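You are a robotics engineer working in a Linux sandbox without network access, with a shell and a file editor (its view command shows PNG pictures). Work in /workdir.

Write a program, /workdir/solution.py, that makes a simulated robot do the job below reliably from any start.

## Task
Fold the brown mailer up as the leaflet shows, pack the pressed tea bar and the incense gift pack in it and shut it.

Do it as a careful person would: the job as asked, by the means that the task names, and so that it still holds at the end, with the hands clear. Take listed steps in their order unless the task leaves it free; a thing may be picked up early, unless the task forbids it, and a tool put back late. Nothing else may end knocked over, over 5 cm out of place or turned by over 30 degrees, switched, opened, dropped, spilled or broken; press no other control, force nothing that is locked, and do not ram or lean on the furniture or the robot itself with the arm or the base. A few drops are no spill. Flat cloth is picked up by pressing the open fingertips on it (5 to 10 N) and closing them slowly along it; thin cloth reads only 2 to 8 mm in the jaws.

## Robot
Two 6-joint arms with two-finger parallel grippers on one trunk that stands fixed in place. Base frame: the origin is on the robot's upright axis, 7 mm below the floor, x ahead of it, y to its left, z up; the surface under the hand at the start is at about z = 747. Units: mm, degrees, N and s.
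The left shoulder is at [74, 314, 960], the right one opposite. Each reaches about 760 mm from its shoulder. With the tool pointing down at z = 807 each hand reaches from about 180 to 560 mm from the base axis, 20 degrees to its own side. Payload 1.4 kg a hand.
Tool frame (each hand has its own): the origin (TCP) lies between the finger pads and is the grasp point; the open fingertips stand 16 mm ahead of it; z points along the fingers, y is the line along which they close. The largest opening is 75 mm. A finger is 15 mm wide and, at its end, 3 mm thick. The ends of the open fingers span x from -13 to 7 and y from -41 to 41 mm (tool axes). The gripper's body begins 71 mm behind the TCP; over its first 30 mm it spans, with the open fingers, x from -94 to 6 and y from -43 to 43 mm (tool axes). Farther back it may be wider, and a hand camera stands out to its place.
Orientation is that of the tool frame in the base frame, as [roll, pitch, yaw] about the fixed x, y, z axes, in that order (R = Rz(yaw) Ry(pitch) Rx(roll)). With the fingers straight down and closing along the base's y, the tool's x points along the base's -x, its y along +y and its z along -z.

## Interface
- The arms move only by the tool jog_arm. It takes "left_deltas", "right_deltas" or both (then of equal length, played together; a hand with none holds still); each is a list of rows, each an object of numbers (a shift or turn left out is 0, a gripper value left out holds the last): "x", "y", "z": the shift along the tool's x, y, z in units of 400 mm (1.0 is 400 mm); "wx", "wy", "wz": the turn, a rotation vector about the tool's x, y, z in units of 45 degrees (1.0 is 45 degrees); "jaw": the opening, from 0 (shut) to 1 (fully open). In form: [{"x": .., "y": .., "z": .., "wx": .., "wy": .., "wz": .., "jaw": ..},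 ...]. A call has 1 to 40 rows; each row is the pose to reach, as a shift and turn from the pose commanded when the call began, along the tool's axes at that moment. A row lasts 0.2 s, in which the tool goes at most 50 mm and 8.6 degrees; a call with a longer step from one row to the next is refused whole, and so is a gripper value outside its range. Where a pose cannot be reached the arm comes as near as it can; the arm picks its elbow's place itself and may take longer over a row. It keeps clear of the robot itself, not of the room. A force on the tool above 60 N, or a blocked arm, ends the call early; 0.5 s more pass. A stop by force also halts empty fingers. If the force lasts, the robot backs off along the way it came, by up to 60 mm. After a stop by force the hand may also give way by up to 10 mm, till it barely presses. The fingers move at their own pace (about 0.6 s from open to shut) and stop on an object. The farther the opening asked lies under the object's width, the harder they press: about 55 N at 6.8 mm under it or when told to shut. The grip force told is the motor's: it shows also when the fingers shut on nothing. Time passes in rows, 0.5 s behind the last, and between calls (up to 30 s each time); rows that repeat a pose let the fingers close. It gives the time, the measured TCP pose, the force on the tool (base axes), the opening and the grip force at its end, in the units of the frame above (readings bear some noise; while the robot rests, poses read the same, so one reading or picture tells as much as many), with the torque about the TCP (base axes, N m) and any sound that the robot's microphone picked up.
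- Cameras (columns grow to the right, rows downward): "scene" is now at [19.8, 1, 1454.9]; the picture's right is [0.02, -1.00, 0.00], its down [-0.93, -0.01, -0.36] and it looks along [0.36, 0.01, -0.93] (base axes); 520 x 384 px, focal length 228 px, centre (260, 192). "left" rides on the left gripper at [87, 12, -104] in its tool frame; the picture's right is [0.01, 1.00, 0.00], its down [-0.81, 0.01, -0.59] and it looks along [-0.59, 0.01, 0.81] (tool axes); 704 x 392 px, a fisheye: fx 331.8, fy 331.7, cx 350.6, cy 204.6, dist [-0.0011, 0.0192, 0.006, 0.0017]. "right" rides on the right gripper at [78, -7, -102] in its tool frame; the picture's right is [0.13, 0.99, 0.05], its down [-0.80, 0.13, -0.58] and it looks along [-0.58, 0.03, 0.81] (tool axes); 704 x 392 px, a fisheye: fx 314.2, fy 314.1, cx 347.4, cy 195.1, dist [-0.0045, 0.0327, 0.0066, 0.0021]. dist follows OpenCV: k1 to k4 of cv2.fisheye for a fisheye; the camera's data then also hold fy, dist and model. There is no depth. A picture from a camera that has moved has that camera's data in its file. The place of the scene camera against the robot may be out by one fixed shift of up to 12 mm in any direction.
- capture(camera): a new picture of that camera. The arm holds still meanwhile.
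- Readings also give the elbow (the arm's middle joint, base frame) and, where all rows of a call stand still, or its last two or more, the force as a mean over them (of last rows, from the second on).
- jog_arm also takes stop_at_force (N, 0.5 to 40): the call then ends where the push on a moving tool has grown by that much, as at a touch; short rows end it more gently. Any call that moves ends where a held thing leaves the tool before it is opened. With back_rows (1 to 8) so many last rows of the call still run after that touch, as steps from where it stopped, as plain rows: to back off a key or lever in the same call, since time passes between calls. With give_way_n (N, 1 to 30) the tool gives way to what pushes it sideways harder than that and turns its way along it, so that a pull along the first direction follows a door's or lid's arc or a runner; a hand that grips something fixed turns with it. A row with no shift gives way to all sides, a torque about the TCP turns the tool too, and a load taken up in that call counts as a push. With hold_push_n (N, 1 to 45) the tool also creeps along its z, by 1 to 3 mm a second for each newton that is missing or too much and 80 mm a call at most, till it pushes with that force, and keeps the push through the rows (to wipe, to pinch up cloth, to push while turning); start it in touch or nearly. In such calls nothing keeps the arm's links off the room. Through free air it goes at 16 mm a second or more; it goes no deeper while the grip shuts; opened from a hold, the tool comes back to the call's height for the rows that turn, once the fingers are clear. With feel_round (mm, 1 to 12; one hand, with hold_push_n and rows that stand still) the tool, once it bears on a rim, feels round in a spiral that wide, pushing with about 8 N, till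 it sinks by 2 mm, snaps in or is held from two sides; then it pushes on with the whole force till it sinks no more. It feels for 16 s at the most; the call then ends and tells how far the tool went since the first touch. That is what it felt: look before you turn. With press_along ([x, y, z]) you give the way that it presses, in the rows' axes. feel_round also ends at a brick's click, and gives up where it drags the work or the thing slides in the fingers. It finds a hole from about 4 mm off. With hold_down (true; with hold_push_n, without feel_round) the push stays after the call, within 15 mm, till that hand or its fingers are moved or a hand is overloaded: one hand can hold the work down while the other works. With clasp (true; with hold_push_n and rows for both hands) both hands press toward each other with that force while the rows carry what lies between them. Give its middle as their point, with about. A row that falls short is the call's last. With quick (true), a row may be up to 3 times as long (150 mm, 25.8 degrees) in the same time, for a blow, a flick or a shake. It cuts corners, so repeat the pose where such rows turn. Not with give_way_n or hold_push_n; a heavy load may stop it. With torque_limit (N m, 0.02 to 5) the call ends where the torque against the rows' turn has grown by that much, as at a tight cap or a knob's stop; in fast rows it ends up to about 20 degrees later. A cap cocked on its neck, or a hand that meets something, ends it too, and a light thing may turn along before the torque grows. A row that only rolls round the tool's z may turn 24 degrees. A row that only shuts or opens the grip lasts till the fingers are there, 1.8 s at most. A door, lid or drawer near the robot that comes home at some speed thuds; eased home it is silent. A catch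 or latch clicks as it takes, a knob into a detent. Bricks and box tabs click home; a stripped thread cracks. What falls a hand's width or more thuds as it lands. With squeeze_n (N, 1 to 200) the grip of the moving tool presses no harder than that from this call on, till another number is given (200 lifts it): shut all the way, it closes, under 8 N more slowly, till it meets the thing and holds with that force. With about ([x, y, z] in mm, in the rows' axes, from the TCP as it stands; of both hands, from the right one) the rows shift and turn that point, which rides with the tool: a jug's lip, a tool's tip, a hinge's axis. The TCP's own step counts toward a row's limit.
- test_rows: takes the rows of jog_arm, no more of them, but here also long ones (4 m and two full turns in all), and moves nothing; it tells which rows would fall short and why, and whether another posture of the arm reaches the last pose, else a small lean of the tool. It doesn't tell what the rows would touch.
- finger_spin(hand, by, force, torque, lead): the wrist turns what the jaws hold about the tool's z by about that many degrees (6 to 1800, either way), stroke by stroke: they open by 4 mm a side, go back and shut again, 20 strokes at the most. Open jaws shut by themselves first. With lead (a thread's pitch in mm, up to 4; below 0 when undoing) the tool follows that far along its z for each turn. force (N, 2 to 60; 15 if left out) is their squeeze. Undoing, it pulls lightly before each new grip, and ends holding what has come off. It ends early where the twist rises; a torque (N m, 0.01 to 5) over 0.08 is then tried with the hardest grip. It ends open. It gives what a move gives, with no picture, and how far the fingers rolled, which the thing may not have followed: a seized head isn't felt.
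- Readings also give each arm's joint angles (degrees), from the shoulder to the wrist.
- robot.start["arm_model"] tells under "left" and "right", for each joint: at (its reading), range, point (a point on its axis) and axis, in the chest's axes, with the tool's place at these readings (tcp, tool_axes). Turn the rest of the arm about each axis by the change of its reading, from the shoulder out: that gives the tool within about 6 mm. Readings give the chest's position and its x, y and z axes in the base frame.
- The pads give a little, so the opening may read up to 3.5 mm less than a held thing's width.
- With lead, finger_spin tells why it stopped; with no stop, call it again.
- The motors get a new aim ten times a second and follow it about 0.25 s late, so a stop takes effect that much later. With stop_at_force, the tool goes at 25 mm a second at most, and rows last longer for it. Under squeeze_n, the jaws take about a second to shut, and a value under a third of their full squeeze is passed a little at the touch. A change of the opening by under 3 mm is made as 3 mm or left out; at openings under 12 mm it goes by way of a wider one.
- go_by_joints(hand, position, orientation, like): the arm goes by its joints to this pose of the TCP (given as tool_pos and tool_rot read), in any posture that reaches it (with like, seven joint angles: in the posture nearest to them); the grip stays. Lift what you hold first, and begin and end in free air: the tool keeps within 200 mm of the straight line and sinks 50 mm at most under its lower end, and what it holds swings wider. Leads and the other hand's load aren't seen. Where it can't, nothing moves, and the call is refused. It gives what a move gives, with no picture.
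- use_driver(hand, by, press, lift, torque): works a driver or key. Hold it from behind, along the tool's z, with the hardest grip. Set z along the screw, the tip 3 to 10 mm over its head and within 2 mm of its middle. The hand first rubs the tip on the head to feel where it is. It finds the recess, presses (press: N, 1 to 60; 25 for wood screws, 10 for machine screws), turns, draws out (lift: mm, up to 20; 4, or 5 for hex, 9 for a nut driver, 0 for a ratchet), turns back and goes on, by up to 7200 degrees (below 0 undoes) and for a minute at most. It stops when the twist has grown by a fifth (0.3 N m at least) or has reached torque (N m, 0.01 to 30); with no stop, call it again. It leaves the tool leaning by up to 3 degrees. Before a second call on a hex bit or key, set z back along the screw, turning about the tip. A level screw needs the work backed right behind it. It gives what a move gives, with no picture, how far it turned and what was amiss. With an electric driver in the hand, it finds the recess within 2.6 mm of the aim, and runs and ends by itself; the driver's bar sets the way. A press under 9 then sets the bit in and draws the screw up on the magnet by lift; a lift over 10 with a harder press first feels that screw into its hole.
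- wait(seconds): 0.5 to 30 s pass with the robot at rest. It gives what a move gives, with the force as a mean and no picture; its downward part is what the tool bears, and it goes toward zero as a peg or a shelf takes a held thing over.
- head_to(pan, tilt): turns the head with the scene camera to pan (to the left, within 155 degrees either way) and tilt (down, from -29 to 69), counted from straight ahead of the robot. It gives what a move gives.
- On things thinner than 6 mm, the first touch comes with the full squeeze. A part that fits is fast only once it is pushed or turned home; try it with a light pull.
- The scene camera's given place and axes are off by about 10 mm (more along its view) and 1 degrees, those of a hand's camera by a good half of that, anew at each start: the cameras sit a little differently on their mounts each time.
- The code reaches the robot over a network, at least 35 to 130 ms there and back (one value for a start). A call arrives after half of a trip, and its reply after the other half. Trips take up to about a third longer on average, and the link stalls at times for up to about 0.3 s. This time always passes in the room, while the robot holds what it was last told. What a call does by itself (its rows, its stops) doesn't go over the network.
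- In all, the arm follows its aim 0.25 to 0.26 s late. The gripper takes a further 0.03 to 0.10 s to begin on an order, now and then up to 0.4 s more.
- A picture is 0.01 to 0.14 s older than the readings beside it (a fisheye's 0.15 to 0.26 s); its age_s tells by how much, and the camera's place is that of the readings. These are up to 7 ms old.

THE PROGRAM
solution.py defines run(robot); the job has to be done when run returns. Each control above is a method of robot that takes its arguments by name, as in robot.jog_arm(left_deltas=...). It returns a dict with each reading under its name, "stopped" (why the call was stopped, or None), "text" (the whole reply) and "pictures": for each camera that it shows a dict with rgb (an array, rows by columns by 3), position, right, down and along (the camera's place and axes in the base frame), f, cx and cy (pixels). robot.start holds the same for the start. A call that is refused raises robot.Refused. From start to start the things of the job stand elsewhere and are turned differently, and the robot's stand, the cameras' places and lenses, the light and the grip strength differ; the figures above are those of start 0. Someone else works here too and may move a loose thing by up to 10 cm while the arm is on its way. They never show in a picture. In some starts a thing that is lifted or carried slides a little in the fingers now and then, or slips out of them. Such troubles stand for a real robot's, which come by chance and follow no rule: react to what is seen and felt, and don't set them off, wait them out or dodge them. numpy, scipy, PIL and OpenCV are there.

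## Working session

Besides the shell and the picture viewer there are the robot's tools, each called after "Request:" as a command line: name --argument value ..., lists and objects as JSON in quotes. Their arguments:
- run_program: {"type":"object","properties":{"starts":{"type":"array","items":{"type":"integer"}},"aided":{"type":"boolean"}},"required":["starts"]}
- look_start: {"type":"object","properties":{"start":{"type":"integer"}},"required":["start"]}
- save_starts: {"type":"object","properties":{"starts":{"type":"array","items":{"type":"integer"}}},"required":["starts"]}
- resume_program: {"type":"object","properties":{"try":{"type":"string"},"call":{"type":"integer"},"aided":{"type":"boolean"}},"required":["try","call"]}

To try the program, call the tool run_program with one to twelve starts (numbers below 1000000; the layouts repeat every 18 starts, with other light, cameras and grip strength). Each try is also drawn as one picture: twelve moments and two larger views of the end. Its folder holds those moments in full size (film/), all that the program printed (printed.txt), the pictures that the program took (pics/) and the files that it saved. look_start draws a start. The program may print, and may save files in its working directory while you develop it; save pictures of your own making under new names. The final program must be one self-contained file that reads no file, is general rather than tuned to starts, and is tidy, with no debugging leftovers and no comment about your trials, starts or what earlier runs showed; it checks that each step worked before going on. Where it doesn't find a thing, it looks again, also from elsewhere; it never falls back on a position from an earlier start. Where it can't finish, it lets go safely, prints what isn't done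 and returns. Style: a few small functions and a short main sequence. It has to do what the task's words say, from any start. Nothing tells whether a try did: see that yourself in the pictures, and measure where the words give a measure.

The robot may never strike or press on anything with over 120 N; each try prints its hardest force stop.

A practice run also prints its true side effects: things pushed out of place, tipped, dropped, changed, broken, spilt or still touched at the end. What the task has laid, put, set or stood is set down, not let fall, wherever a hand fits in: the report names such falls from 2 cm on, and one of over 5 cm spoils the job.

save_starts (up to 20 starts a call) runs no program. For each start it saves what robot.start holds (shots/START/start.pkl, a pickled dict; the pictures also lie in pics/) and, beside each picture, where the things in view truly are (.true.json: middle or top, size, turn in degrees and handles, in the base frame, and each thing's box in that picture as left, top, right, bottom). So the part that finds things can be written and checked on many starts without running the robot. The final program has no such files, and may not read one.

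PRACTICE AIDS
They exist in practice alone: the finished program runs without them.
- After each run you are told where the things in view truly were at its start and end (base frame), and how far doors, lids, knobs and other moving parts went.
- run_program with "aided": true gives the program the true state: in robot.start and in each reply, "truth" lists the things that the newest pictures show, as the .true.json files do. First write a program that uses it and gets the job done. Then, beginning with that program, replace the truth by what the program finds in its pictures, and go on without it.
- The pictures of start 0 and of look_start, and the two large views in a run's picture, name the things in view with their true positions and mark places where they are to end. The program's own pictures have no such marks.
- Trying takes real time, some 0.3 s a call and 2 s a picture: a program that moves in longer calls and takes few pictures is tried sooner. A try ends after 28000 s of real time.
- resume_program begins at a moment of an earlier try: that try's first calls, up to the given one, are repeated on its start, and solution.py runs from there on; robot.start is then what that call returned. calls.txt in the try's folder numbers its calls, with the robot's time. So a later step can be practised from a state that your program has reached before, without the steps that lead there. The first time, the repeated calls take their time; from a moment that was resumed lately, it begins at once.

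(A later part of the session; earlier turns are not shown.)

```bash
cd /workdir && cat src/6_moves.py
```

```text
# ---------------------------------------------------------------- handling card

TRIES = 4
AWAY = -90  # the mailer's yaw with its lid away from the robot
NIP, PIN = 15.0, 45.0  # the light squeeze that lifts a flap by its edge, and the press beside it
SETTLE = 15.0  # seconds in which a crease that is held takes its set


class Hinge:
    """A crease that lies on the table, and hand poses in the plane in which its flap swings."""

    def __init__(self, box, panel, along=0.0, camera=None, forward=0.0):
        _, crease, way, outline = PANELS[panel]
        self.box, self.way = box, vec(*way, 0)
        self.spindle = np.cross(self.way, Z)
        self.point = vec(*crease, BOARD / 2) + along * abs(self.spindle)
        self.length = ((vec(*outline) - crease) @ way).max()
        camera = self.spindle * np.sign(self.spindle @ box.near) if camera is None else camera
        self.upright = rot(forward * np.cross(Z, camera)) @ axes(-Z, camera)

    def turn(self, angle):
        return rot(angle * self.spindle)

    def tip(self, out, up, lean, gap=0.0, inward=0.0):
        """The outer fingertip so far out from the crease, with the hand leaning outward."""
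        return self.box.hand(self.point + out * self.way + up * Z, self.turn(-lean) @ self.upright,
                             gap, -inward * self.way, self.way)

    def behind(self, angle, radius, force=0.0, lean=48.0):
        """Shut fingertips pushing on the flap's outer face."""
        turn = self.turn(angle)
        return self.box.hand(self.point + turn @ (radius * self.way - BOARD * Z),
                             self.turn(-lean) @ self.upright, push=force * turn @ Z)

    def spanning(self, tilt=0.0, gap=75.0, back=5.0, up=0.0, press=0.0, edge=(0, 0)):
        """One fingertip pressing behind the crease, the other pushing the edge in and up."""
        point = self.point - back * self.way + (BOARD / 2 + up) * Z
        pose = self.box.hand(point, self.turn(tilt - 3.5) @ self.upright, gap, -press * Z, -self.way)
        turn = self.box.axes @ self.turn(tilt)
        return pose.pushing(turn @ (edge[1] * Z - edge[0] * self.way), self.box.at(*point) + gap * turn @ self.way)

    def nipping(self):
        return self.spanning(0, self.length + 10, 8, press=PIN - 4, edge=(2, -4))


def nip_and_tilt(cell, arm, hinge, most):
    """Bend a flat flap up a little: span it, nip it lightly by its edge and tilt the hand.

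    The edge stays on the outer fingertip only while the inner one presses too hard to slide.
    """
    span, wide, back = hinge.spanning, hinge.length, 8
    cell.move({arm: [span(back=67 - wide, up=up) for up in (12, -1)]}, speed=10)
    cell.move({arm: [span(back=67 - wide, press=26, edge=(0, -4)), hinge.nipping()]}, speed=2)
    cell.grip(arm, 0, NIP)
    for tilt, rest in ((8, 0), (15, 5), (most, 30), (most / 2, 0)):
        if arm.read.gap > wide - 12:
            back = arm.read.gap + 1 - wide
            pose = span(tilt, wide + back, back, press=np.interp(tilt, (14, 30), (PIN, 32)),
                        edge=(2.5, min(tilt / 7, 3)))
            cell.move({arm: eased(arm, pose).but(gap=0)}, turn=1.2, rest=rest)
    arm.aim = arm.aim.but(gap=arm.read.gap + 3)
    cell.move({arm: span(most / 2, wide + back + 6, back, press=20)}, speed=5, squeeze_n=200)
    cell.move({arm: [span(most / 2, wide + back + 6, back, up) for up in (0, 6)]}, speed=6)
    cell.move({arm: [span(back=67 - wide, up=up) for up in (15, 75)]}, speed=15, rest=1)


def pry(cell, arm, panel, along, camera, enough):
    """Pry a flap up in strokes; each finds a better hold on the edge than the last, and goes farther."""
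    cell.approach({arm: Hinge(cell.box, panel, along, camera).spanning(back=10, up=75)})
    for _ in range(6):
        hinge, before = Hinge(cell.box, panel, along, camera), max(cell.box.angle[panel], 0)
        if before > enough or room(cell, arm, hinge.nipping()) < -2:
            break
        most = min(18 + 2 * before, 30 + np.clip(arm.margin(hinge.spanning(32)), -6, 2))
        nip_and_tilt(cell, arm, hinge, most)
        cell.glance(arm, {panel: before + most / 3})


def leaning(box, way, lean, forward=0.0):
    """Tool axes with the camera toward the robot and the hand leaning one way and forward."""
    return rot(lean * np.cross(Z, way)) @ rot(forward * np.cross(Z, box.near)) @ axes(-Z, box.near)


def hold(cell, arm, point, tool, force=22.0, coming=80 * Z):
    """Press the card to the table with shut fingertips."""
    box = cell.box
    cell.approach({arm: box.hand(point + coming, tool)})
    cell.move({arm: [box.hand(point + 12 * Z, tool), box.hand(point - Z, tool)]}, speed=12)
    cell.move({arm: eased(arm, box.hand(point, tool, push=-force * Z))})


def let_go(cell, *arms):
    """Stop pressing, lift the hands a little and draw them back, but not toward the robot."""
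    def path(pose):
        back = np.maximum(10 * Z - 100 * pose.R[:, 2], (0, -100, 0))
        return [pose, pose.but(15 * Z), pose.but(back)]
    cell.move({arm: path(arm.aim.but(push=np.zeros(6))) for arm in arms}, speed=15)


def carry(cell, yaw, slack=1.0):
    """Slide the mailer by its front wall to its place for work at this yaw, with new grasps as needed."""
    def grasp(box, along, side, gap=0, up=2):
        slant = 0.42 * gap * cosd(box.angle['front'])
        return box.hand(vec(along, -55 - slant, 18 + up), axes(-Z, side * X), gap)

    def reach(arm, along, side):
        for count, box in enumerate(stages):
            over_lid = box.angle['back'] > 20 and unit(arm.shoulder - box.origin) @ box.axes[:, 1] > -0.2
            if over_lid or room(cell, arm, grasp(box, along, side, 60)) < 4:
                return count - abs(along) / 100
        return len(stages) - abs(along) / 100

    middle, near = (cell.work_place, 20) if yaw == AWAY else (cell.turning_place, 32)
    over = max(65, *(cell.box.on(('inner', side), 224 * side, 0)[2] + 5 for side in (1, -1)))
    for _ in range(7):
        box = cell.box
        turned, away = abs(wrap(yaw - box.angle['base'])), norm(box.placed(middle, yaw).origin - box.origin)
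        if turned < 7 * slack and away < near * slack:
            return
        stages = way_to(box, cell.turning_place, middle, yaw)
        arm, *where = max(itertools.product(cell.arms, (-70, -25, 25, 70), (1, -1)), key=lambda o: reach(*o))
        stages = stages[:math.ceil(reach(arm, *where))]
        say('carry', arm.name, where, len(stages))  #DEV
        if len(stages) < 2:
            break
        with cell.mishaps():
            cell.park(cell.other(arm))
            cell.approach({arm: grasp(box, *where, 70, over)})
            cell.move({arm: [grasp(box, *where, 70, 0), grasp(box, *where, 0, 0)]}, speed=8, rest=3)
            if arm.read.gap > 1:
                cell.move({arm: [grasp(stage, *where) for stage in stages]}, speed=12, turn=4)
                box = cell.box = stages[-1]
            cell.move({arm: [grasp(box, *where, *end) for end in ((0, 0), (60, 0), (60, over))]}, speed=10)
        cell.look()
    raise Trouble('the mailer cannot be brought to the work place')


def way_to(box, turning_place, middle, yaw):
    """The mailer at stages of its way; it makes any large turn at the turning place."""
    start, turn = box.at(*MIDDLE)[:2], wrap(yaw - box.angle['base'])
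    corners = [(*start, yaw - turn), (*middle, yaw)]
    if abs(turn) > 20:
        corners[1:1] = (*turning_place, yaw - turn), (*turning_place, yaw)
    stages = [box]
    for a, b in zip(vec(*corners), corners[1:]):
        count = 2 + int(abs((b - a) / (40, 40, 8)).max())
        stages += [box.placed(stage, stage[2]) for stage in np.linspace(a, b, count)[1:]]
    return stages


def as_told(arm, pose):
    """The pose that is commanded in order to push so."""
    return arm.nominal(arm.motors(arm.links(pose), 0, pose.push)).but(gap=pose.gap)


def strain(arm, pose):
    """How far a pressing arm lags behind its command, as a share of what it may without counting as blocked."""
    order = as_told(arm, pose)
    return max(norm(order.p - pose.p) / 200, *abs(arm.solve(order) - arm.links(pose)) / 25)


def eased(arm, pose):
    """The pose with no harder a push than the arm can give."""
    return pose.but(push=pose.push * min(1.04 / strain(arm, pose), 1))


def room(cell, arm, *poses):
    """How much the poses leave to the arm's limits, the table, the leaflet and the robot's cross beam."""
    orders = [as_told(arm, pose) for pose in poses]
    real, told = (np.vstack([part for pose in each for part in hand_parts(pose)[2:]]) for each in (poses, orders))
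    return min(arm.margin(*poses), 56 - 50 * max(strain(arm, pose) for pose in poses),
               real[:, 2].min() - cell.box.origin[2] - 8,
               min(cell.off_leaflet(arm, pose) for pose in poses) - 4,
               np.maximum(told[:, 0] - 180, abs(told[:, 1]) - 450).min())


def extents(arm, *poses):
    """How far each piece of the arm extends in many directions, as it stands and as it is told."""
    ways = unit(block(*[range(-2, 3)] * 3))
    return np.array([(part @ ways.T).max(0) for pose in poses for each in (pose, as_told(arm, pose))
                     for part in hand_parts(each) + arm_parts(arm, each)[1:]])


def gap_between(one, other):
    return -(one[:, None] + other[:, ::-1]).min(2).max()


def front_options(cell, box):
    """The ways to work on the flat front wall, each with the room that it leaves."""
    for arm, along, side in itertools.product(cell.arms, (-30, 30, -75, 75), (1, -1)):
        hinge = Hinge(box, 'front', along, side * X)
        yield room(cell, arm, hinge.nipping(), hinge.spanning(28)), arm, hinge


def shove(cell):
    """Push the flat blank by an edge, so that its front wall comes within reach and turns sideways."""
    box = cell.box

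    def stroke(point, way, distance):
        arm = cell.left if box.at(*point)[1] > 0 else cell.right
        tool = axes(-Z, box.axes.T @ vec(-0.3, arm.side, 0))
        stages = ((-18, 60, 0), (-18, 0, 0), (-15, 0, 5),
                  (distance - 5, 0, 5), (distance - 8, 2, 0), (distance - 8, 80, 0))
        return arm, *(box.hand(point + on * way + up * Z, tool, push=force * (way / 2 - Z))
                      for on, up, force in stages)

    def worth(point, way, distance):
        lever = np.cross(Z, point - 30 * Y) / 150
        shift = np.linalg.solve(np.eye(3) + np.outer(lever, lever), distance * way)
        after = box.placed(box.at(*MIDDLE + shift), box.angle['base'] + math.degrees(lever @ shift / 150))
        space = min(max(option[0] for option in front_options(cell, after)), 18)
        on_leaflet = np.mean(at_place(cell.table.to_leaflet, after.outline()) < 6)
        awkward = max(3 - room(cell, *stroke(point, way, distance)), 0)
        return space - abs(wrap(after.angle['base'], 180)) / 4 - 300 * on_leaflet - 10 * awkward - distance / 15
    edges = [(vec(side * u, v, 0), vec(side * way[0], way[1], 0)) for side in (1, -1)
             for u, v, way in ((190, 51, -Y), (190, -51, Y), (224, 30, -X), (224, -30, -X), (137, 178, -X))]
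    best = max([(*edge, distance) for edge in edges for distance in (35, 65, 95)], key=lambda option: worth(*option))
    arm, first, *path = stroke(*best)
    say('shove', arm.name, *best, worth(*best))  #DEV
    cell.park(cell.other(arm))
    cell.approach({arm: first})
    cell.move({arm: path}, speed=8)


def pry_front(cell):
    """Bring the front wall within reach, and pry it up."""
    for _ in range(TRIES):
        space, arm, hinge = max(front_options(cell, cell.box), key=lambda option: min(option[0], 20))
        if space > 4:
            break
        shove(cell)
        cell.look()
    else:
        raise Trouble('the front wall is out of reach')
    say('pry', arm.name, hinge.point, hinge.upright[:, 0], space)  #DEV
    cell.park(cell.other(arm))
    pry(cell, arm, 'front', hinge.point[0], hinge.upright[:, 0], 18)


def push_and_hold(cell):
    """The best pair of ways for one hand to push the front wall and the other to hold the base behind it."""
    box, pushes, holds = cell.box, [], {arm: [] for arm in cell.arms}
    for (_, arm, hinge), lean in itertools.product(front_options(cell, box), (0, 8)):
        poses = hinge.tip(66, 75, lean / 2, 75), hinge.tip(62, 0, lean, 72), hinge.tip(-10, 36, lean, 35, 5.5)
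        pushes.append((min(room(cell, arm, *poses), 8) + lean / 8, extents(arm, *poses), arm, hinge, lean))
    for arm, u, way, lean, camera in itertools.product(
            cell.arms, range(-60, 61, 20), (X, X + Y, Y, Y - X, -X), (45, 30), (X, -X, -Y)):
        point, tool = vec(u, 32, BOARD), rot(lean * np.cross(Z, unit(way))) @ axes(-Z, camera)
        pose = box.hand(point, tool, push=-26 * Z)
        space = min(room(cell, arm, pose, box.hand(point + 80 * Z, tool)), 8)
        holds[arm].append((space, extents(arm, pose), point, tool))

    def worth(push, hold):
        return push[0] + hold[0] + min(gap_between(push[1], hold[1]), 20) / 2 - abs(push[3].point - hold[2])[0] / 20
    pairs = [(push, hold) for push in pushes for hold in holds[cell.other(push[2])] if min(push[0], hold[0]) > -5]
    if not pairs:
        raise Trouble('there is no room for both hands')
    push, hold = max(pairs, key=lambda pair: worth(*pair))
    say('push', push[2].name, push[3].point[0], round(push[3].upright[0, 0]), push[4], round(push[0]), 'hold', hold[2][0], hold[3][:, 2], hold[3][:, 0], float(hold[0]), 'gap', round(gap_between(push[1], hold[1])))  #DEV
    return *push[2:], *hold[2:]


def raise_front(cell):
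    """Push the front wall upright while the other hand holds the base."""
    arm, hinge, lean, point, tool = push_and_hold(cell)
    low = 4 - lean / 3
    hold(cell, cell.other(arm), point, tool, 26)
    cell.approach({arm: hinge.tip(66, 75, lean / 2, 75)})
    cell.move({arm: hinge.tip(66, low, lean / 2, 75)}, speed=10)
    stages = (52, low, 66, 4), (44, 14, 45, 4.5), (28, 24, 35, 4), (3, 33, 35, 4.5), (-10, 36, 35, 5.5)
    cell.move({arm: [hinge.tip(out, up, lean, gap, force) for out, up, gap, force in stages]}, speed=5)
    cell.wait(SETTLE)
    cell.move({arm: [hinge.tip(45, up, lean / 2, 60) for up in (35, 90)]}, speed=10)
    cell.withdraw([arm])
    let_go(cell, cell.other(arm))


def sideways_arm(cell, way):
    """The arm on the side to which one of the mailer's directions points."""
    return cell.left if cell.box.axes[1] @ way > 0 else cell.right


def overfold_front(cell):
    """Fold the front wall far past upright, so that it springs back to standing."""
    hinge = Hinge(cell.box, 'front', 25 * cell.box.near[0])
    arm = sideways_arm(cell, hinge.way)
    hold(cell, cell.other(arm), vec(hinge.point[0], 30, BOARD), leaning(cell.box, Y, 50))
    cell.approach({arm: hinge.tip(75, 70, 55)})
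    cell.move({arm: [hinge.tip(70, 28, 55), hinge.behind(50, 42, 0, 55)]}, speed=12)
    cell.follow([{arm: hinge.behind(angle, 46, angle / 22, 55)} for angle in (90, 115, 138)], speed=8)
    cell.wait(SETTLE)
    cell.move({arm: [hinge.behind(110, 46, 3, 55), hinge.behind(80, 46, 0, 55), hinge.tip(90, 80, 55)]}, speed=10)
    let_go(cell, cell.other(arm))


def raise_back(cell):
    """Slide the fingers under the tuck flap and the lid, and push the back wall up from below."""
    arm, along = sideways_arm(cell, Y), 25 * cell.box.near[0]
    if cell.box.angle['back'] < 10:
        pry(cell, arm, 'tuck', along, None, 14)
    box, hinge = cell.box, Hinge(cell.box, 'back', along)
    hold(cell, cell.other(arm), vec(hinge.point[0], -8, BOARD), leaning(box, -Y, 28))
    cell.approach({arm: hinge.tip(228, 70, 48)})
    under = (224, 2, 50), (207, 2, 54), (201, 13, 61), (154, 9, 61)
    rising = ((14, 151, 1, 72), (27, 147, 1.2, 77), (33, 127, 1.5, 80), (37, 103, 1.8, 80), (43, 80, 2.5, 78),
              (52, 66, 3, 76), (70, 50, 3.5, 66), (90, 46, 4, 66), (116, 46, 6, 66))
    cell.move({arm: [hinge.tip(*stage) for stage in under] + [hinge.behind(*stage) for stage in rising]}, speed=8)
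    cell.wait(SETTLE)
    cell.move({arm: [hinge.behind(90, 46, 3, 66), hinge.behind(50, 50, 0, 68)]}, speed=12)
    let_go(cell, cell.other(arm))


def overfold_back(cell):
    """Press the back wall far over, against a hand on the front wall."""
    front, back = (Hinge(cell.box, wall, 25 * cell.box.near[0]) for wall in ('front', 'back'))
    arm = sideways_arm(cell, back.way)
    cell.move({cell.other(arm): [front.tip(40, 85, 50), front.tip(40, 50, 60)]})
    cell.check()

    def pressing(back_angle, radius, front_angle, force):
        return {arm: back.behind(back_angle, radius, force, 66),
                cell.other(arm): front.behind(front_angle, radius + 6, force, 64)}
    for stage in ((60, 44, 80, 0), (78, 40, 100, 2.5), (90, 37, 114, 4.5)):
        cell.move(pressing(*stage), speed=6)
    cell.follow([pressing(*stage) for stage in ((105, 36, 125, 6), (120, 36, 133, 7), (136, 36, 138, 8))], speed=6)
    cell.wait(SETTLE)
    for stage in ((110, 35, 110, 4), (80, 34, 80, 0), (45, 47, 45, 0)):
        cell.move(pressing(*stage), speed=8)


def fold_ear(cell, name, side):
    """Push an ear far round with shut fingertips, so that it springs back to square."""
    box, arm, ear = cell.box, cell.arm_on(side), (name, side)
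    end = 1 if name == 'back ear' else -1

    def behind(angle, height, radius=38, off=0):
        folded = box.folded({ear: angle})
        tool = leaning(box, side * X, 45, np.interp(angle, (0, 100), (14, 30) if end > 0 else (0, 12)))
        point, inner = (folded.on(ear, side * (95 + radius), end * (54 + height), z) for z in (0, 1))
        reach = abs((inner - point) @ tool) @ (6, 2.5, 0) + off
        return box.hand(point - reach * (inner - point), tool, push=(inner - point) * angle / 60 * (off == 0))
    rest = box.angle[ear]
    cell.approach({arm: behind(rest, 58, 85, 22)})
    cell.move({arm: behind(rest, 26, off=22)}, speed=12)
    for stage in ((30, 26), (60, 26), (90, 22), (115, 16), (135, 10)):
        cell.move({arm: behind(*stage)}, speed=8)
    cell.wait(SETTLE)
    cell.move({arm: [behind(110, 8), behind(80, 7, off=3), behind(90, 35, 45, 70)]}, speed=10)
    cell.box = box.folded({ear: 86})


def level_tool(side):
    """Tool axes, from one side of the mailer, in which the fingers' long edges lie level."""
    return axes(vec(-side * sind(47), 0, -cosd(47)), Z)


def across(box, side, v, z, gap, press=0.0):
    """Both fingers lying across the top of one side of the tray."""
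    pose = box.hand(vec(side * 78, v, z + 3), level_tool(side), gap)
    return pose.pushing(-press * Z, box.at(side * 95, v, z))


def press_ears(cell, side):
    """Hold the front and back walls upright, and the mailer down, with a finger across each ear."""
    box, arm = cell.box, cell.arm_on(side)

    def on_ears(share, up=0.0, press=0.0):
        folded = box.folded({wall: box.angle[wall] + share * (90 - box.angle[wall]) for wall in ('front', 'back')})
        front = folded.on(('front ear', side), side * 133, -102.4)
        back = folded.on(('back ear', side), side * 133, 102.4)
        return across(box, side, (front[1] + back[1]) / 2 + 1, max(front[2], back[2]) + up,
                      back[1] - front[1] - 3, press)
    cell.approach({arm: on_ears(0, 40).but(box.axes @ X * side * 90)})
    cell.move({arm: [on_ears(0, 30), on_ears(0, 8)]}, speed=15)
    cell.follow([{arm: on_ears(share, 0, press)} for share, press in ((0, 3), (0.45, 8), (0.9, 14))], speed=3)


def press_home(cell, side):
    """Press on a rolled side wall: its tabs go into their slots, and the mailer is held."""
    box, arm = cell.box, cell.arm_on(side)
    cell.approach({arm: across(box, side, -18, 100, 40).but(box.axes @ X * side * 90)})
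    cell.move({arm: [across(box, side, -18, z, 40) for z in (85, 72)]}, speed=15)
    cell.move({arm: [across(box, side, -18, 63, 40, press) for press in (3, 20)]}, speed=3)


def is_bent(box, side):
    """Whether the farther creases of a side flap have given way; they are then the weakest."""
    return box.angle['top', side] + box.angle['inner', side] > 18


def raise_side(cell, side):
    """Hold the tray by its front wall and push a side flap upright.

    To let the fingertips under a flap that lies flat, the tray is tipped.
    One that is bent already is pushed short of the bend.
    """
    box, arm, helper = cell.box, cell.arm_on(side), cell.arm_on(-side)
    hinge = Hinge(box, ('outer', side), -10, forward=15)
    tool = rot(np.clip(90 - box.angle['front'], 0, 5) * X) @ axes(-Z, -side * X)
    under = [(108, 3, 48)]
    rising = [(15, 108, 1, 52), (35, 98, 1.5, 60), (55, 88, 2, 60), (75, 60, 3, 55), (96, 52, 4, 48)]
    if is_bent(box, side):
        under.append((50, 9, 60))
        rising[:4] = [(angle, 50, 4, 60) for angle in (15, 35, 55, 75)]

    def grasp(gap, up=0.0, tip=0.0, press=0.0):
        turn, pivot = rot(-side * tip * Y), vec(-98 * side, 0, 0)
        point = box.on('front', -28 * side, -84) + up * Z
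        return box.hand(pivot + turn @ (point - pivot), turn @ tool, gap, -press * Z)
    cell.approach({helper: grasp(50, 60), arm: hinge.tip(138, 50, 48)})
    cell.move({helper: [grasp(50), grasp(0)], arm: hinge.tip(136, 3, 48)}, speed=10, rest=3)
    cell.check()
    cell.move({helper: grasp(0, 5, 5)}, turn=2)
    cell.move({arm: [hinge.tip(*stage) for stage in under]}, speed=8)
    cell.move({helper: [grasp(0), grasp(0, press=15)]}, speed=10, turn=2)
    cell.move({arm: [hinge.behind(*stage) for stage in rising]}, speed=12)
    cell.wait(SETTLE / 2)
    cell.move({arm: [hinge.behind(60, 55, 1, 60), hinge.behind(30, 90, 0, 60)]}, speed=12)
    cell.move({helper: [grasp(0), grasp(50), grasp(50, 125)]}, speed=12)


def astride(box, side, inner, outer, push=(0, 0)):
    """One fingertip on either side of a side wall, each at its (u, z); the inner one pushes."""
    out, down = np.subtract(outer, inner) * (1, -1)
    return box.hand(vec(side * inner[0], -8, inner[1]), leaning(box, side * X, atan2d(down, out), 30),
                    math.hypot(out, down), (side * push[0], 0, push[1]), -side * X)


def bend_side(cell, side, firmer):
    """Push a raised side flap on over the ears.

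    A push close above the wall's first crease bends that one before the second.
    It would slide the tray, so meanwhile the other hand presses so many times firmer.
    """
    box, arm, holder = cell.box, cell.arm_on(side), cell.arm_on(-side)
    hinge, holding = Hinge(box, ('outer', side), -10, forward=15), holder.aim
    if is_bent(box, side):
        stages = ((188, 86), (230, 26)), ((93, 88), (135, 28)), ((66, 88), (114, 42))
        cell.move({arm: [astride(box, side, *stage) for stage in stages]}, speed=12)
    else:
        cell.move({arm: [hinge.behind(55, 88, 0, 60), hinge.behind(80, 83, 2, 48)]}, speed=12)
        pressing = eased(holder, holding.but(push=firmer * holding.push))
        for stage in (((103, 83), (129, 60), (-3, -1)), ((94, 82), (120, 59), (-6, -4)),
                      ((85, 76), (113, 51), (-5, -7))):
            cell.move({arm: astride(box, side, *stage), holder: pressing}, speed=4)
    cell.move({arm: astride(box, side, (82, 62), (110, 40), (-2, -10)), holder: holding}, speed=4)
    cell.wait(SETTLE / 2)


def roll_side(cell, side):
    """Bend the inner wall down, and pinch the two walls together.

    The hand rocks outward as it pinches, which lifts the tabs over the floor.
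    """
    box, arm = cell.box, cell.arm_on(side)

    def pinching(lean, z):
        return box.hand(vec(side * 93, -8, z), leaning(box, side * X, lean, 30))
    for stage in (((58, 62), (102, 38)), ((56, 46), (101, 32)),
                  ((62, 28), (101, 24)), ((72, 19), (101, 19)), ((76, 17), (101, 17))):
        cell.move({arm: astride(box, side, *stage)}, speed=6)
    for _ in range(3):
        cell.move({arm: pinching(12, 22)}, speed=2, turn=2, rest=3)
        cell.move({arm: pinching(0, 20)}, turn=3)
        if 6.5 < arm.read.gap < 10.5:
            return
    raise Trouble('the side wall is not rolled in')


def sink_tabs(cell, side):
    """Rock the pinch inward: the inner fingertip draws the inner wall down, and its tabs into their slots."""
    box, arm, squeeze = cell.box, cell.arm_on(side), 32.0
    low, high = vec(side * 90, -4, 25), vec(side * 100, -24, 60)
    outward = squeeze * side * box.axes @ X

    def rocked(lean, slack=0.0):
        tool = leaning(box, side * X, -lean, 30)
        return box.hand(low, tool, abs((high - low) @ tool[:, 1]) + slack, finger=-side * X)
    for lean in (4, 10, 16, 22):
        pose = rocked(lean).pushing(outward - 12 * Z, box.at(*low)).pushing(-outward, box.at(*high))
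        cell.move({arm: pose.but(gap=0)}, turn=1.5, squeeze_n=squeeze)
    snap(cell, 's')  #DEV
    cell.wait(5)
    cell.move({arm: rocked(18, 10).but(-4 * unit(outward))}, speed=2, squeeze_n=200)
    way_out = (75, 35), (75, 115), (160, 115)
    cell.move({arm: [astride(box, side, (u, z), (u + 42, z)) for u, z in way_out]}, speed=10)


def fold_wing(cell, side):
    """Push a wing round with one finger, and pinch it toward the lid, which the other finger backs."""
    box, arm, wing = cell.box, cell.arm_on(side), ('wing', side)

    def behind(angle, lid, height, radius=37, off=0):
        point, inner = (box.folded({wing: angle, 'lid': lid}).on(wing, side * (87 + radius), 113 + height, z - off)
                        for z in (0, 1))
        push = (inner - point) * (1, angle < 90, 1) * (1 + angle / 50) * (off == 0)
        point = point + vec(4 * side, 3 * (angle < 90), 0)
        return box.hand(point, level_tool(side), max(57 - point[1], 20), push, finger=-Y)
    rest = box.angle[wing], box.angle['lid']
    cell.approach({arm: behind(*rest, 42, 75, 16)})
    cell.move({arm: behind(*rest, 42, off=16)}, speed=12)
    for stage in ((25, 12, 42), (50, 12, 44), (75, 8, 50), (100, 2, 58), (120, 0, 60), (144 + rest[0] / 10, 0, 60)):
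        cell.move({arm: behind(*stage)}, speed=6)
    cell.wait(SETTLE)
    snap(cell, 's', arm.name[0])  #DEV
    cell.move({arm: [behind(110, 0, 60), behind(85, 0, 60, off=3), behind(85, 0, 60, off=70)]}, speed=10)


def hold_ledge(cell):
    """Hold the tray down by the top of its left wall, clear of the lid's way."""
    hold(cell, cell.left, vec(-95, -10, 62), leaning(cell.box, -X, 42), 20, vec(-45, 0, 60))


def fold_tuck(cell):
    """Take the tuck flap by its faces and bend it forward."""
    box, arm = cell.box, cell.right

    def holding(tuck, lid, gap=0, radius=18):
        point = box.folded({'tuck': tuck, 'lid': lid}).on('tuck', 20, 217.6 + radius)
        return box.hand(point, rot((tuck + lid) * X) @ rot(12 * Y) @ axes(-Z, X), gap)
    rest = box.angle['tuck'] + 15, box.angle['lid']
    hold_ledge(cell)
    cell.approach({arm: holding(70, 0, 70, 90)})
    cell.move({arm: [holding(*rest, 70, 70), holding(*rest, 70)]}, speed=12)
    cell.grip(arm, 0)
    for stage in ((50, -5), (75, -10), (98, -14)):
        cell.move({arm: holding(*stage)}, turn=3)
    cell.wait(SETTLE)
    cell.move({arm: [holding(60, -3), holding(60, -3, 50, 20), holding(60, -3, 50, 80)]}, speed=12, turn=4)
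    let_go(cell, cell.left)


def shut_lid(cell):
    """Bend the tuck flap under, take it and the lid between the fingers, swing them in, and press.

    The flap is bent no farther than it must be to pass the front wall: its spring keeps the lid shut.
    """
    box, arm, along = cell.box, cell.right, -15
    hinge = box.on('lid', along, 113)

    def fork(point, finger, lean, gap, inward, onward):
        radial, tool = unit(hinge - point), rot(lean * X) @ rot(22 * Y) @ axes(-Z, X)
        return {arm: box.hand(point - 2 * tool[:, 2], tool, gap,
                              inward * radial + onward * np.cross(radial, X), finger * Y)}

    def on_tuck(tuck, lid, lean, gap, inward=0.0, onward=0.0, radius=36, off=0.0):
        point = box.folded({'tuck': tuck, 'lid': lid}).on('tuck', along, 217.6 + radius, -off)
        return fork(point, -1, lean, gap, inward, onward)

    def on_both(tuck, lid):
        lean = max(min(lid - 25, 32), upright)
        return on_tuck(tuck, lid, lean, 37.5 / cosd(lid - lean), 3.5, 3.2)

    def on_lid(lid, lean, gap, onward):
        return fork(box.folded({'lid': lid}).on('lid', along, 183, 0), 1, lean, gap, 0, onward)
    tuck, lid = box.angle['tuck'], box.angle['lid']
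    upright, swing = max(lid - 22, 0), []
    hold_ledge(cell)
    if lid < 66:
        above = on_tuck(tuck, lid, 10 + upright, 50, radius=38, off=30)
        cell.approach({arm: above[arm].but(box.axes @ vec(0, -50, 10))})
        for stage in (above, on_tuck(tuck, lid, 8 + upright, 50, radius=40)):
            cell.move(stage, speed=12)
        cell.move(on_tuck(75, upright + 12, upright + 4, 50, 2.5, 0.5, 35), speed=5)
        cell.move(on_tuck(95, upright + 15, upright, 50, 4.5, 0.6, 32), speed=5)
        swing = [on_both(108, angle) for angle in np.linspace(upright + 18, 50, 4)]
        swing += [on_both(113, 56), on_both(113, 67)]
    else:
        cell.approach({arm: on_lid(lid, 20, 50, 0)[arm].but(50 * Z)})
    cell.follow(swing + [on_lid(74, 20, 50, 3), on_lid(82, 0, 56, 3)], 22, speed=5, turn=3)
    snap(cell, 's', 'r')  #DEV
    cell.move(on_lid(90, -5, 56, 13), speed=5, turn=3)
    cell.wait(2 * SETTLE)
    let_go(cell, arm)
    let_go(cell, cell.left)
```

```bash
cd /workdir && cat src/5_cell.py src/2_arm.py
```

```text
# ---------------------------------------------------------------- seeing and calibrating

CLEAR = 960.0  # a height at which the hands pass over the table
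HEAD_TILT = 62
# Where the hands look at the blank from: ahead, to their own side, up; fingers and camera.
SURVEY = (
    (-30, 130, 150, (0.1, -0.3, -1), (-1, 0, 0)),
    (0, 60, 110, (0.3, 0.2, -1), (-0.3, 1, 0)),
    (40, 30, 110, (-0.3, -0.1, -1), (-1, -1, 0)),
    (-40, 150, 80, (0, -1, -1), (-1, 0, 0)),
    (70, 60, 90, (0.2, -0.3, -1), (0, 1, 0)),
    (-110, -20, 80, (-0.5, -0.3, -1), (0, 1, 0)),
    (-20, -60, 80, (0, 0, -1), (-1, 0, 0)),
    (-60, 120, 80, (0.2, 0.4, -1), (-1, -1.5, 0)),
)


class Cell(Rig):
    """The robot with what it knows of the table and the mailer."""

    def __init__(self, robot):
        super().__init__(robot)
        self.box, self.head, self.table = Mailer((400, 0, 740), 0), None, None
        self.turning_place = self.work_place = None

    def arm_on(self, side):
        """The arm on the mailer's right (1) or left (-1), with its lid away from the robot."""
        return self.right if side > 0 else self.left

    def other(self, arm):
        return self.left if arm is self.right else self.right

    def view(self, arm=None):
        """A new picture from a hand, or from the head."""
        name = arm.name if arm else 'scene'
        view = View(self.robot.capture(camera=name)['pictures'][name])
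        if arm is None:
            view.eye, view.axes, view.tones = self.head or (view.eye, view.axes, None)
            view.pivot, view.doubt = vec(380, 0, 740), vec(0.7, 0.7, 0.7, 0.3, 0.3, 0.1)
            view.hide(block((0, 172), (-420, 420), (830, 892)))
        elif arm.mount:
            self.place_view(view, arm, arm.pose)
        else:
            return view
        if self.table:
            view.on_table = cv2.fillPoly(0 * view.on_table, [view.project(self.table.outline).astype(np.int32)], 1)
        for other in self.arms:
            parts = hand_parts(other.pose) + arm_parts(other, other.pose)
            for part in parts[:3] if other is arm else parts:
                view.hide(part)
        return view

    @staticmethod
    def place_view(view, arm, pose):
        view.eye, view.axes = pose.p + pose.R @ arm.mount[0], pose.R @ arm.mount[1]
        view.pivot, view.doubt = pose.p, vec(1.5, 1.5, 1.0, 0.3, 0.3, 0.3)

    def rest_pose(self, arm):
        return Pose(vec(250, 400 * arm.side, CLEAR), DOWN)

    def park(self, *arms):
        """Take hands straight up and then out to their sides."""
        arms = arms or self.arms
        self.move({arm: arm.aim.but(Z * max(CLEAR - 60 - arm.aim.p[2], 0)) for arm in arms})
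        self.swing({arm: self.rest_pose(arm) for arm in arms}, rest=1)

    @contextmanager
    def mishaps(self):
        """Where something goes wrong within, give the move up and back off."""
        try:
            yield
        except (Trouble, self.robot.Refused) as mishap:
            say('MISHAP', mishap)  #DEV
            print('Backing off:', mishap)
            self.back_off()

    def back_off(self):
        """Set down what is carried, let go and draw both hands back along their fingers."""
        for arm in self.arms:
            try:
                if arm.aim.gap == 0 and arm.read.gap > 25 and arm.aim.p[2] > self.box.origin[2] + 25:
                    self.withdraw([arm])
                    self.move({arm: arm.aim.but((self.box.origin + 9 - arm.aim.p) * Z)}, speed=10)
                pose = arm.aim.but(push=np.zeros(6), gap=min(arm.read.gap + 8, 75))
                away = 70 * (pose.p[2] < CLEAR - 40) * unit(Z - 2 * pose.R[:, 2])
                self.move({arm: pose.but(Z)}, rest=4)
                self.move({arm: pose.but(away + Z)}, speed=12, squeeze_n=200)
            except (Trouble, self.robot.Refused):
                self.anchor(arm)

    def off_leaflet(self, arm, pose):
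        """How far a hand and its wrist stay from the leaflet, which leans back."""
        points = np.vstack(hand_parts(pose) + arm_parts(arm, pose)[2:])
        return at_place(self.table.to_leaflet, points - 0.3 * (points - self.box.origin)[:, 2:] * X).min()

    def aside(self, arm, pose):
        """Much the same pose out at the arm's own side of the mailer, where it can turn freely."""
        _, y, z = pose.p - self.box.origin
        if arm.side * y > 160:
            return pose
        for back in range(0, 100, 20):
            q = arm.nearest(pose.but(vec(-back, 200 * arm.side - y, max(80 - z, 0))))
            outside = arm.true_pose(q.clip(LIMITS[0] + 5, LIMITS[1] - 5), 0).but(gap=pose.gap)
            if self.off_leaflet(arm, outside) > 25:
                break
        return outside

    def withdraw(self, arms):
        poses = {arm: self.aside(arm, arm.aim) for arm in arms}
        if any(pose is not arm.aim for arm, pose in poses.items()):
            self.move(poses)

    def approach(self, goals):
        """Bring hands in from their sides."""
        self.withdraw(goals)
        self.swing({arm: self.aside(arm, goal) for arm, goal in goals.items()})
        if any(goal is not arm.aim for arm, goal in goals.items()):
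            self.move(goals)
        self.check()

    def check(self):
        """Make sure that the mailer still lies as last seen."""
        if missing(self.view(), self.box) > 1800:
            raise Trouble('the mailer has moved')

    def glance(self, arm, folds):
        """Follow a small shift of the mailer, from where the hands are."""
        box = self.box.folded(folds)
        count, _ = fit(box, [self.view(), self.view(arm)], doubts(8, 2, dict.fromkeys(folds, 6), 3))
        say('  glance', count, box.origin - self.box.origin, box.angle['base'], *[(sn(n), round(box.angle[n]), round(SPY.A.get(n, -99))) for n in folds])  #DEV
        if count > 120:
            self.box = box

    def lookout(self, arm, ahead, aside, up):
        """A pose from which a hand sees the mailer from its own side."""
        x, y, z = self.box.at(0, 20, up) + aside * arm.side * Y
        far_out = max(abs(y) - 360, 0)
        return Pose(vec(np.clip(x, 330, 440) + ahead - far_out / 2, y, z),
                    rot(-15 * arm.side * X) @ axes(-Z, vec(-far_out, 400 * arm.side, 0)))

    def look(self, expected=()):
        """See where the mailer lies and how it is folded, from other places where that fails."""
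        self.withdraw(self.arms)
        for ahead, aside, up, turns in ((10, 280, 150, 40), (-50, 310, 210, 180), (40, 340, 180, 180)):
            self.swing({arm: self.lookout(arm, ahead, aside, up) for arm in self.arms}, rest=2)
            views = [self.view(), *map(self.view, self.arms)]
            seen = estimate(views, self.box, dict(expected), range(-turns, turns + 1, 4))
            if seen:
                self.box = seen
                return
        raise Trouble('the mailer cannot be made out')

    def find_blank(self):
        """Find the blank with the head, turning it where that fails. Gives how far it has moved."""
        for pan in (None, -25, 25):
            if pan:
                self.note(self.robot.head_to(pan=pan, tilt=HEAD_TILT))
                self.head = None
            view, before = self.view(), self.box.outline()
            score, found = search_place(view, self.box, range(-180, 180, 4))
            if score > 0.42:
                fit(found, [view], doubts(20, 5, height=0 if self.head else 15))
                self.box = found
                return norm(view.project(before) - view.project(found.outline())).max() * 800 / view.lens['f']
        raise Trouble('the blank is not in sight')

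    def survey(self):
        """Look at the blank from several poses, and learn the arms' and cameras' errors around it."""
        self.park()
        self.find_blank()
        shots, middle = [], self.box.at(0, 30, 30 * sind(self.box.angle['front']))
        for arm in self.arms:
            for ahead, aside, up, fingers, camera in SURVEY:
                flip = vec(1, arm.side, 1)
                place = vec(np.clip(middle[0] + ahead, 290, 460), middle[1] + aside * arm.side, middle[2] + up)
                pose = Pose(place, axes(flip * fingers, flip * camera))
                while arm.margin(pose) < 5 and pose.p[1] * arm.side < 250:
                    pose = pose.but(15 * arm.side * Y)
                if arm.margin(pose) >= 5:
                    self.swing({arm: pose}, rest=2)
                    shots.append((arm, self.view(arm), arm.read, arm.way, arm.pose))
            self.park(arm)
        if self.find_blank() > 12:
            return self.survey()
        for arm in self.arms:
            if not arm.mount:
                self.learn_mount(arm, [shot for shot in shots if shot[0] is arm])
        sightings = []
        for arm, view, read, way, pose in shots:
            self.place_view(view, arm, pose)
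            for part in hand_parts(pose)[:3]:
                view.hide(part)
            view.pivot, view.doubt = view.eye, vec(12, 12, 10, 3, 3, 3)
            if fit(self.box, [view], doubts(), (60, 45, 30, 20, 12, 8, 5, 3, 3))[0] > 70:
                tool = view.axes @ arm.mount[1].T
                tip = view.eye - tool @ arm.mount[0] - self.box.origin
                sightings.append((arm, arm.solve(read), way, Pose(tip @ self.box.axes, self.box.axes.T @ tool)))
        if any(sum(arm is seer for seer, *_ in sightings) < 2 for arm in self.arms):
            raise Trouble('the hands cannot make the blank out')
        self.calibrate(sightings)

    @staticmethod
    def learn_mount(arm, shots):
        _, first, read, _, _ = shots[0]
        view = View(first.lens | {'rgb': np.mean([shot[1].rgb for shot in shots], 0)})
        view.eye, view.axes = (view.eye - read.p) @ read.R, read.R.T @ view.axes
        arm.mount = find_mount(view, read.gap)

    def calibrate(self, sightings):
        """Fit the arms' errors and the blank's place to the sightings, and the head's camera to the blank."""
        def unpack(unknowns):
            errors = dict(zip(self.arms, unknowns[4:].reshape(2, -1) * ARM_DOUBT))
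            return Mailer(unknowns[:3], 0).folded(self.box.angle | {'base': unknowns[3]}), errors

        def misses(unknowns):
            (blank, errors), result = unpack(unknowns), [unknowns[4:]]
            for arm, q, way, seen in sightings:
                pose, seen = arm.true_pose(q, way, errors=errors[arm]), blank.hand(seen.p, seen.R)
                result += [(pose.p - seen.p + 25 * (pose.R - seen.R)[:, 2]) / vec(1.6, 1.6, 0.8),
                           turn_of(pose.R @ seen.R.T) / 0.35]
            return np.concatenate(result)
        start = np.r_[self.box.origin, self.box.angle['base'], np.zeros(2 * len(ARM_DOUBT))]
        unknowns = least_squares(misses, start, loss='soft_l1', f_scale=2.5, x_scale='jac', max_nfev=12).x
        self.misses = misses(unknowns)  #DEV
        self.box, errors = unpack(unknowns)
        for arm in self.arms:
            arm.errors = errors[arm]
            arm.aim = arm.pose.but(gap=arm.aim.gap)
        self.head = None
        view = self.view()
        view.pivot, view.doubt = view.eye, vec(10, 10, 14, 1, 1, 1)
        fit(self.box, [view], doubts(), (45, 30, 20, 12, 6, 4, 3))
        self.head = view.eye, view.axes, view.tones
        say('calibrated', len(sightings), np.sqrt((self.misses[22:].reshape(-1, 6) ** 2).mean(0)), self.left.errors, self.right.errors)  #DEV
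# ---------------------------------------------------------------- arms

TIP = 16.0
DOWN = axes(-Z, -X)
LIMITS = vec((-148, -88, 16, -88, 2, -118), (173, 118, 175, 88, 178, 118))
MOTOR_GIVE = np.degrees(1 / vec(80, 80, 80, 10, 10, 10))  # degrees per N m, shown by the readings
LINK_GIVE = vec(0, 0, 0, 0.8, 0.8, 0.8)  # degrees per N m, not shown by them
FRICTION = vec(0.25, 0.78, 0.6, 0.45, 0.47, 0.42)  # how far a motor trails its command
PLAY = vec(0.2, 0, 0, 0, 0, 0)  # how far a link trails its motor
# Likely sizes of an arm's errors: its joint zeros, and the shift and tilt of its shoulder.
ARM_DOUBT = vec(0.6, 0.6, 0.6, 2.5, 2.5, 2.5, 8, 4, 0.5, 0.6, 0.6)


class Arm:
    """One arm: its kinematics, its calibration and what it was last told."""

    def __init__(self, name, side):
        self.name, self.side = name, side
        self.shoulder = vec(60, 300 * side, 960)
        self.errors = np.zeros(len(ARM_DOUBT))
        self.way = np.zeros(6)
        self.mount = self.aim = self.command = self.read = None
        self.adrift = False

    def chain(self, q):
        """The joints' places and axes, and the tool's place and axes."""
        side = self.side
        swing = rot(-side * q[0] * Z)
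        across = swing[:, 1]
        upper = self.shoulder + 20 * swing[:, 0]
        elbow = upper + swing @ rot(q[1] * Y) @ vec(0, 0, 264)
        wrist = elbow + swing @ rot((q[1] + q[2] - 90) * Y) @ vec(245, 0, 60)
        pitch = swing @ rot((q[1] + q[2] + q[3] - 180) * Y)
        hand = wrist - 74 * pitch[:, 2]
        tool = pitch @ rot(side * (q[4] - 90) * X) @ rot(side * q[5] * Z) @ DOWN
        places = vec(self.shoulder, upper, elbow, wrist, hand, hand)
        spindles = vec(-side * Z, across, across, across, side * pitch[:, 0], -side * tool[:, 2])
        return places, spindles, hand + tool @ vec(44, 0, 166.3 + TIP), tool

    def nominal(self, q):
        return Pose(*self.chain(q)[2:])

    def solve(self, pose):
        """The nominal joint angles of a pose; out of reach, they lie outside the limits."""
        hand = pose.p - pose.R @ vec(44, 0, 166.3 + TIP) - self.shoulder
        swing = atan2d(hand[1], hand[0])
        rest = Rotation.from_matrix(rot(-swing * Z) @ pose.R @ DOWN.T)
        pitch, lean, roll = rest.as_euler('YXZ', degrees=True)
        out, up = norm(hand[:2]) - 20 + 74 * sind(pitch), hand[2] + 74 * cosd(pitch)
        upper, fore = 264.0, 252.24
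        stretch = (out ** 2 + up ** 2 - upper ** 2 - fore ** 2) / (2 * upper * fore)
        bend = math.degrees(math.acos(min(stretch, 1)))
        lift = atan2d(out, up) - atan2d(fore * sind(bend), upper + fore * cosd(bend))
        elbow = bend + 13.76 - 300 * max(stretch - 1, 0)
        return vec(-self.side * swing, lift, elbow, pitch + 180 - lift - elbow,
                   90 + self.side * lean, self.side * roll)

    def torques(self, q, push):
        """The joints' torques from the hand's weight, and those needed for a push."""
        places, spindles, tip, tool = self.chain(q)

        def of(point, force):
            return dot(spindles, np.cross(point - places, force)) / 1000
        weight = of(tip + tool @ vec(-35, 0, -111), -8.8 * Z) + of(places[4], -7.0 * Z)
        return weight, of(tip, push[:3]) + spindles @ push[3:]

    def true_pose(self, q, way, push=np.zeros(6), errors=None):
        """Where the hand really is at these motor readings."""
        errors = self.errors if errors is None else errors
        weight, load = self.torques(q, push)
        pose = self.nominal(q + errors[:6] + LINK_GIVE * (weight - load) - PLAY * way)
        tilt = rot(vec(*errors[9:], 0))
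        return Pose(self.shoulder + errors[6:9] + tilt @ (pose.p - self.shoulder), tilt @ pose.R)

    def links(self, pose):
        """The angles at which the links bring the hand really to a pose."""
        tilt = rot(vec(*self.errors[9:], 0)).T
        place = self.shoulder + tilt @ (pose.p - self.shoulder - self.errors[6:9])
        return self.solve(Pose(place, tilt @ pose.R)) - self.errors[:6]

    def nearest(self, pose):
        """The same, but a pose that is too far away is drawn in at its height."""
        inward = unit((self.shoulder - pose.p) * (1, 1, 0))
        for by in range(0, 200, 3):
            q = self.links(pose.but(by * inward))
            if q[2] > 27 and q[3] < 87:
                break
        return q

    def margin(self, *poses):
        """How many degrees the poses leave to the nearest joint limit, or to a stretched elbow."""
        q = np.array([self.links(pose) for pose in poses])
        return min((q - LIMITS[0]).min(), (LIMITS[1] - q).min(), q[:, 2].min() - 35)

    def motors(self, q, way, push):
        """The motors' commands with which the links come to rest at q, pushing so."""
        weight, load = self.torques(q, push)
        return q + LINK_GIVE * (load - weight) + MOTOR_GIVE * load + (FRICTION + PLAY) * way

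    def order(self, q, way, aim):
        """The same as a pose to command."""
        q = self.motors(q, way, aim.push)
        if abs(q - q.clip(*LIMITS)).max() > 8:
            raise Trouble(f'the {self.name} hand cannot reach {aim.p.round()}')
        return self.nominal(q.clip(*LIMITS)).but(gap=aim.gap)

    @property
    def pose(self):
        pose = self.true_pose(self.solve(self.read), self.way, self.aim.push)
        return pose.but(gap=self.read.gap)


def rows_for(start, orders):
    """The rows of jog_arm that lead from a commanded pose through further ones."""
    rows = []
    for order in orders:
        shift = start.R.T @ (order.p - start.p - TIP * (order.R - start.R)[:, 2])
        numbers = [*shift / 400, *turn_of(start.R.T @ order.R) / 45, np.clip(order.gap / 75, 0, 1)]
        rows.append(dict(zip(('x', 'y', 'z', 'wx', 'wy', 'wz', 'jaw'), map(float, numbers))))
    return rows


class Rig:
    """Both arms, moved along paths of true poses."""

    def __init__(self, robot):
        self.robot, self.clicks = robot, 0
        self.left, self.right = self.arms = Arm('left', 1), Arm('right', -1)
        self.note(robot.wait(seconds=0.5))
        for arm in self.arms:
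            arm.command = arm.aim = arm.read

    def note(self, reply):
        self.reply = reply
        self.clicks += reply['text'].count('click')
        for arm in self.arms:
            tool = Rotation.from_euler('xyz', reply[arm.name + '_tool_rot'], degrees=True).as_matrix()
            arm.read = Pose(reply[arm.name + '_tool_pos'] + TIP * tool[:, 2], tool,
                            reply[arm.name + '_finger_gap'])

    def wait(self, seconds):
        self.note(self.robot.wait(seconds=seconds))

    def send(self, rows, **options):
        """Command rows of {arm: pose}. Card that gives way in the jaws ends a call and slackens
        both arms; they are then brought back to their commands and go on."""
        while rows:
            fine, last = [], {arm: arm.command for arm in self.arms}
            for row in rows:
                parts = max(last[arm].steps_to(pose, 46, 8.4) for arm, pose in row.items())
                fine += [last | {arm: last[arm].toward(pose, (k + 1) / parts) for arm, pose in row.items()}
                         for k in range(parts)]
                last = last | row
            moving, done = list(rows[0]), min(len(fine), 40)
            self.note(self.robot.jog_arm(**options, **{
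                arm.name + '_deltas': rows_for(arm.command, [row[arm] for row in fine[:done]]) for arm in moving}))
            short = re.search(r'short by [1-9]', self.reply['text'])
            why = self.reply['stopped'] or ('a hand fell short' if short else '')
            for arm in self.arms:
                arm.command = arm.read.but(gap=fine[done - 1][arm].gap) if why else fine[done - 1][arm]
                arm.adrift |= bool(why)
            if 'left the tool' in why:
                row = re.search(r'row (\d+)', self.reply['text'])
                moving, done = self.arms, (int(row[1]) if row else done) - 1
            elif why:
                for arm in self.arms:
                    arm.aim = arm.pose.but(gap=arm.command.gap)
                raise Trouble(why)
            rows = [{arm: row[arm] for arm in moving} for row in fine[done:]]

    def play(self, tracks, rest=0, **options):
        """Play tracks of (link angles, aim), one pair a row."""
        orders = {arm: [] for arm in tracks}
        for arm, track in tracks.items():
            before = arm.nearest(arm.aim)
            for q, aim in track + track[-1:] * rest:
                arm.way, before = np.clip(arm.way + (q - before) / 0.1, -1, 1), q
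                orders[arm].append(arm.order(q, arm.way, aim))
        self.send([dict(zip(orders, row)) for row in zip(*orders.values())], **options)
        for arm, track in tracks.items():
            arm.aim = track[-1][1]

    def move(self, paths, speed=30, turn=6, **options):
        """Move hands in straight lines through their poses, at so many mm and degrees a row."""
        paths = {arm: path if isinstance(path, list) else [path] for arm, path in paths.items()}
        tracks, at = {arm: [] for arm in paths}, {arm: arm.aim for arm in paths}
        for leg in range(max(map(len, paths.values()))):
            goals = {arm: path[min(leg, len(path) - 1)] for arm, path in paths.items()}
            count = max(max(at[arm].steps_to(goal, speed, turn),
                            math.ceil(norm(goal.push - at[arm].push) / 6),
                            math.ceil(abs(goal.gap - at[arm].gap) / min(2 * speed, 25)))
                        for arm, goal in goals.items())
            for arm, goal in goals.items():
                aims = [at[arm].toward(goal, (k + 1) / count) for k in range(count)]
                tracks[arm] += [(arm.nearest(aim), aim) for aim in aims]
            at = goals
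        self.play(tracks, **options)

    def grip(self, arm, gap, squeeze=200.0):
        """Open or shut the jaws where the hand is."""
        self.play({arm: [(arm.nearest(arm.aim), arm.aim.but(gap=gap))]}, rest=4, squeeze_n=squeeze)

    def follow(self, stages, limit=math.inf, **options):
        """Move hands through stages of {arm: pose}, aiming past each by as much as they fall short."""
        leads = dict.fromkeys(self.arms, 0.0)
        for stage in stages:
            for _ in range(3):
                self.move({arm: pose.but(leads[arm]) for arm, pose in stage.items()}, **options)
                misses = {arm: pose.p - arm.pose.p for arm, pose in stage.items()}
                leads |= {arm: (leads[arm] + 0.7 * miss).clip(-18, 18) for arm, miss in misses.items()}
                worst = norm(list(misses.values())).max()
                if worst < 3.5:
                    break
            if worst > limit:
                raise Trouble('the card does not give way')

    def swing(self, goals, **options):
        """Move hands through free air, each joint evenly."""
        for arm in goals:
            if arm.adrift:
                self.anchor(arm)
        ends = {arm: (arm.nearest(arm.aim), arm.nearest(goal)) for arm, goal in goals.items()}
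        count = math.ceil(max(max(abs(b - a).max() / 6, 2) for a, b in ends.values()))
        self.play({arm: [(q, goals[arm]) for q in np.linspace(a, b, count + 1)[1:]]
                   for arm, (a, b) in ends.items()}, **options)

    def anchor(self, arm):
        """After a move that was cut short, give the arm a known command again."""
        pose = arm.nominal(arm.solve(arm.read).clip(LIMITS[0] + 3, LIMITS[1] - 3))
        try:
            self.note(self.robot.go_by_joints(
                hand=arm.name, position=(pose.p - TIP * pose.R[:, 2]).tolist(),
                orientation=Rotation.from_matrix(pose.R).as_euler('xyz', degrees=True).tolist(),
                like=self.reply[arm.name + '_joint angles']))
        except self.robot.Refused:
            return
        arm.command, arm.adrift = pose.but(gap=arm.aim.gap), False
        arm.aim = arm.pose.but(gap=arm.aim.gap)
```

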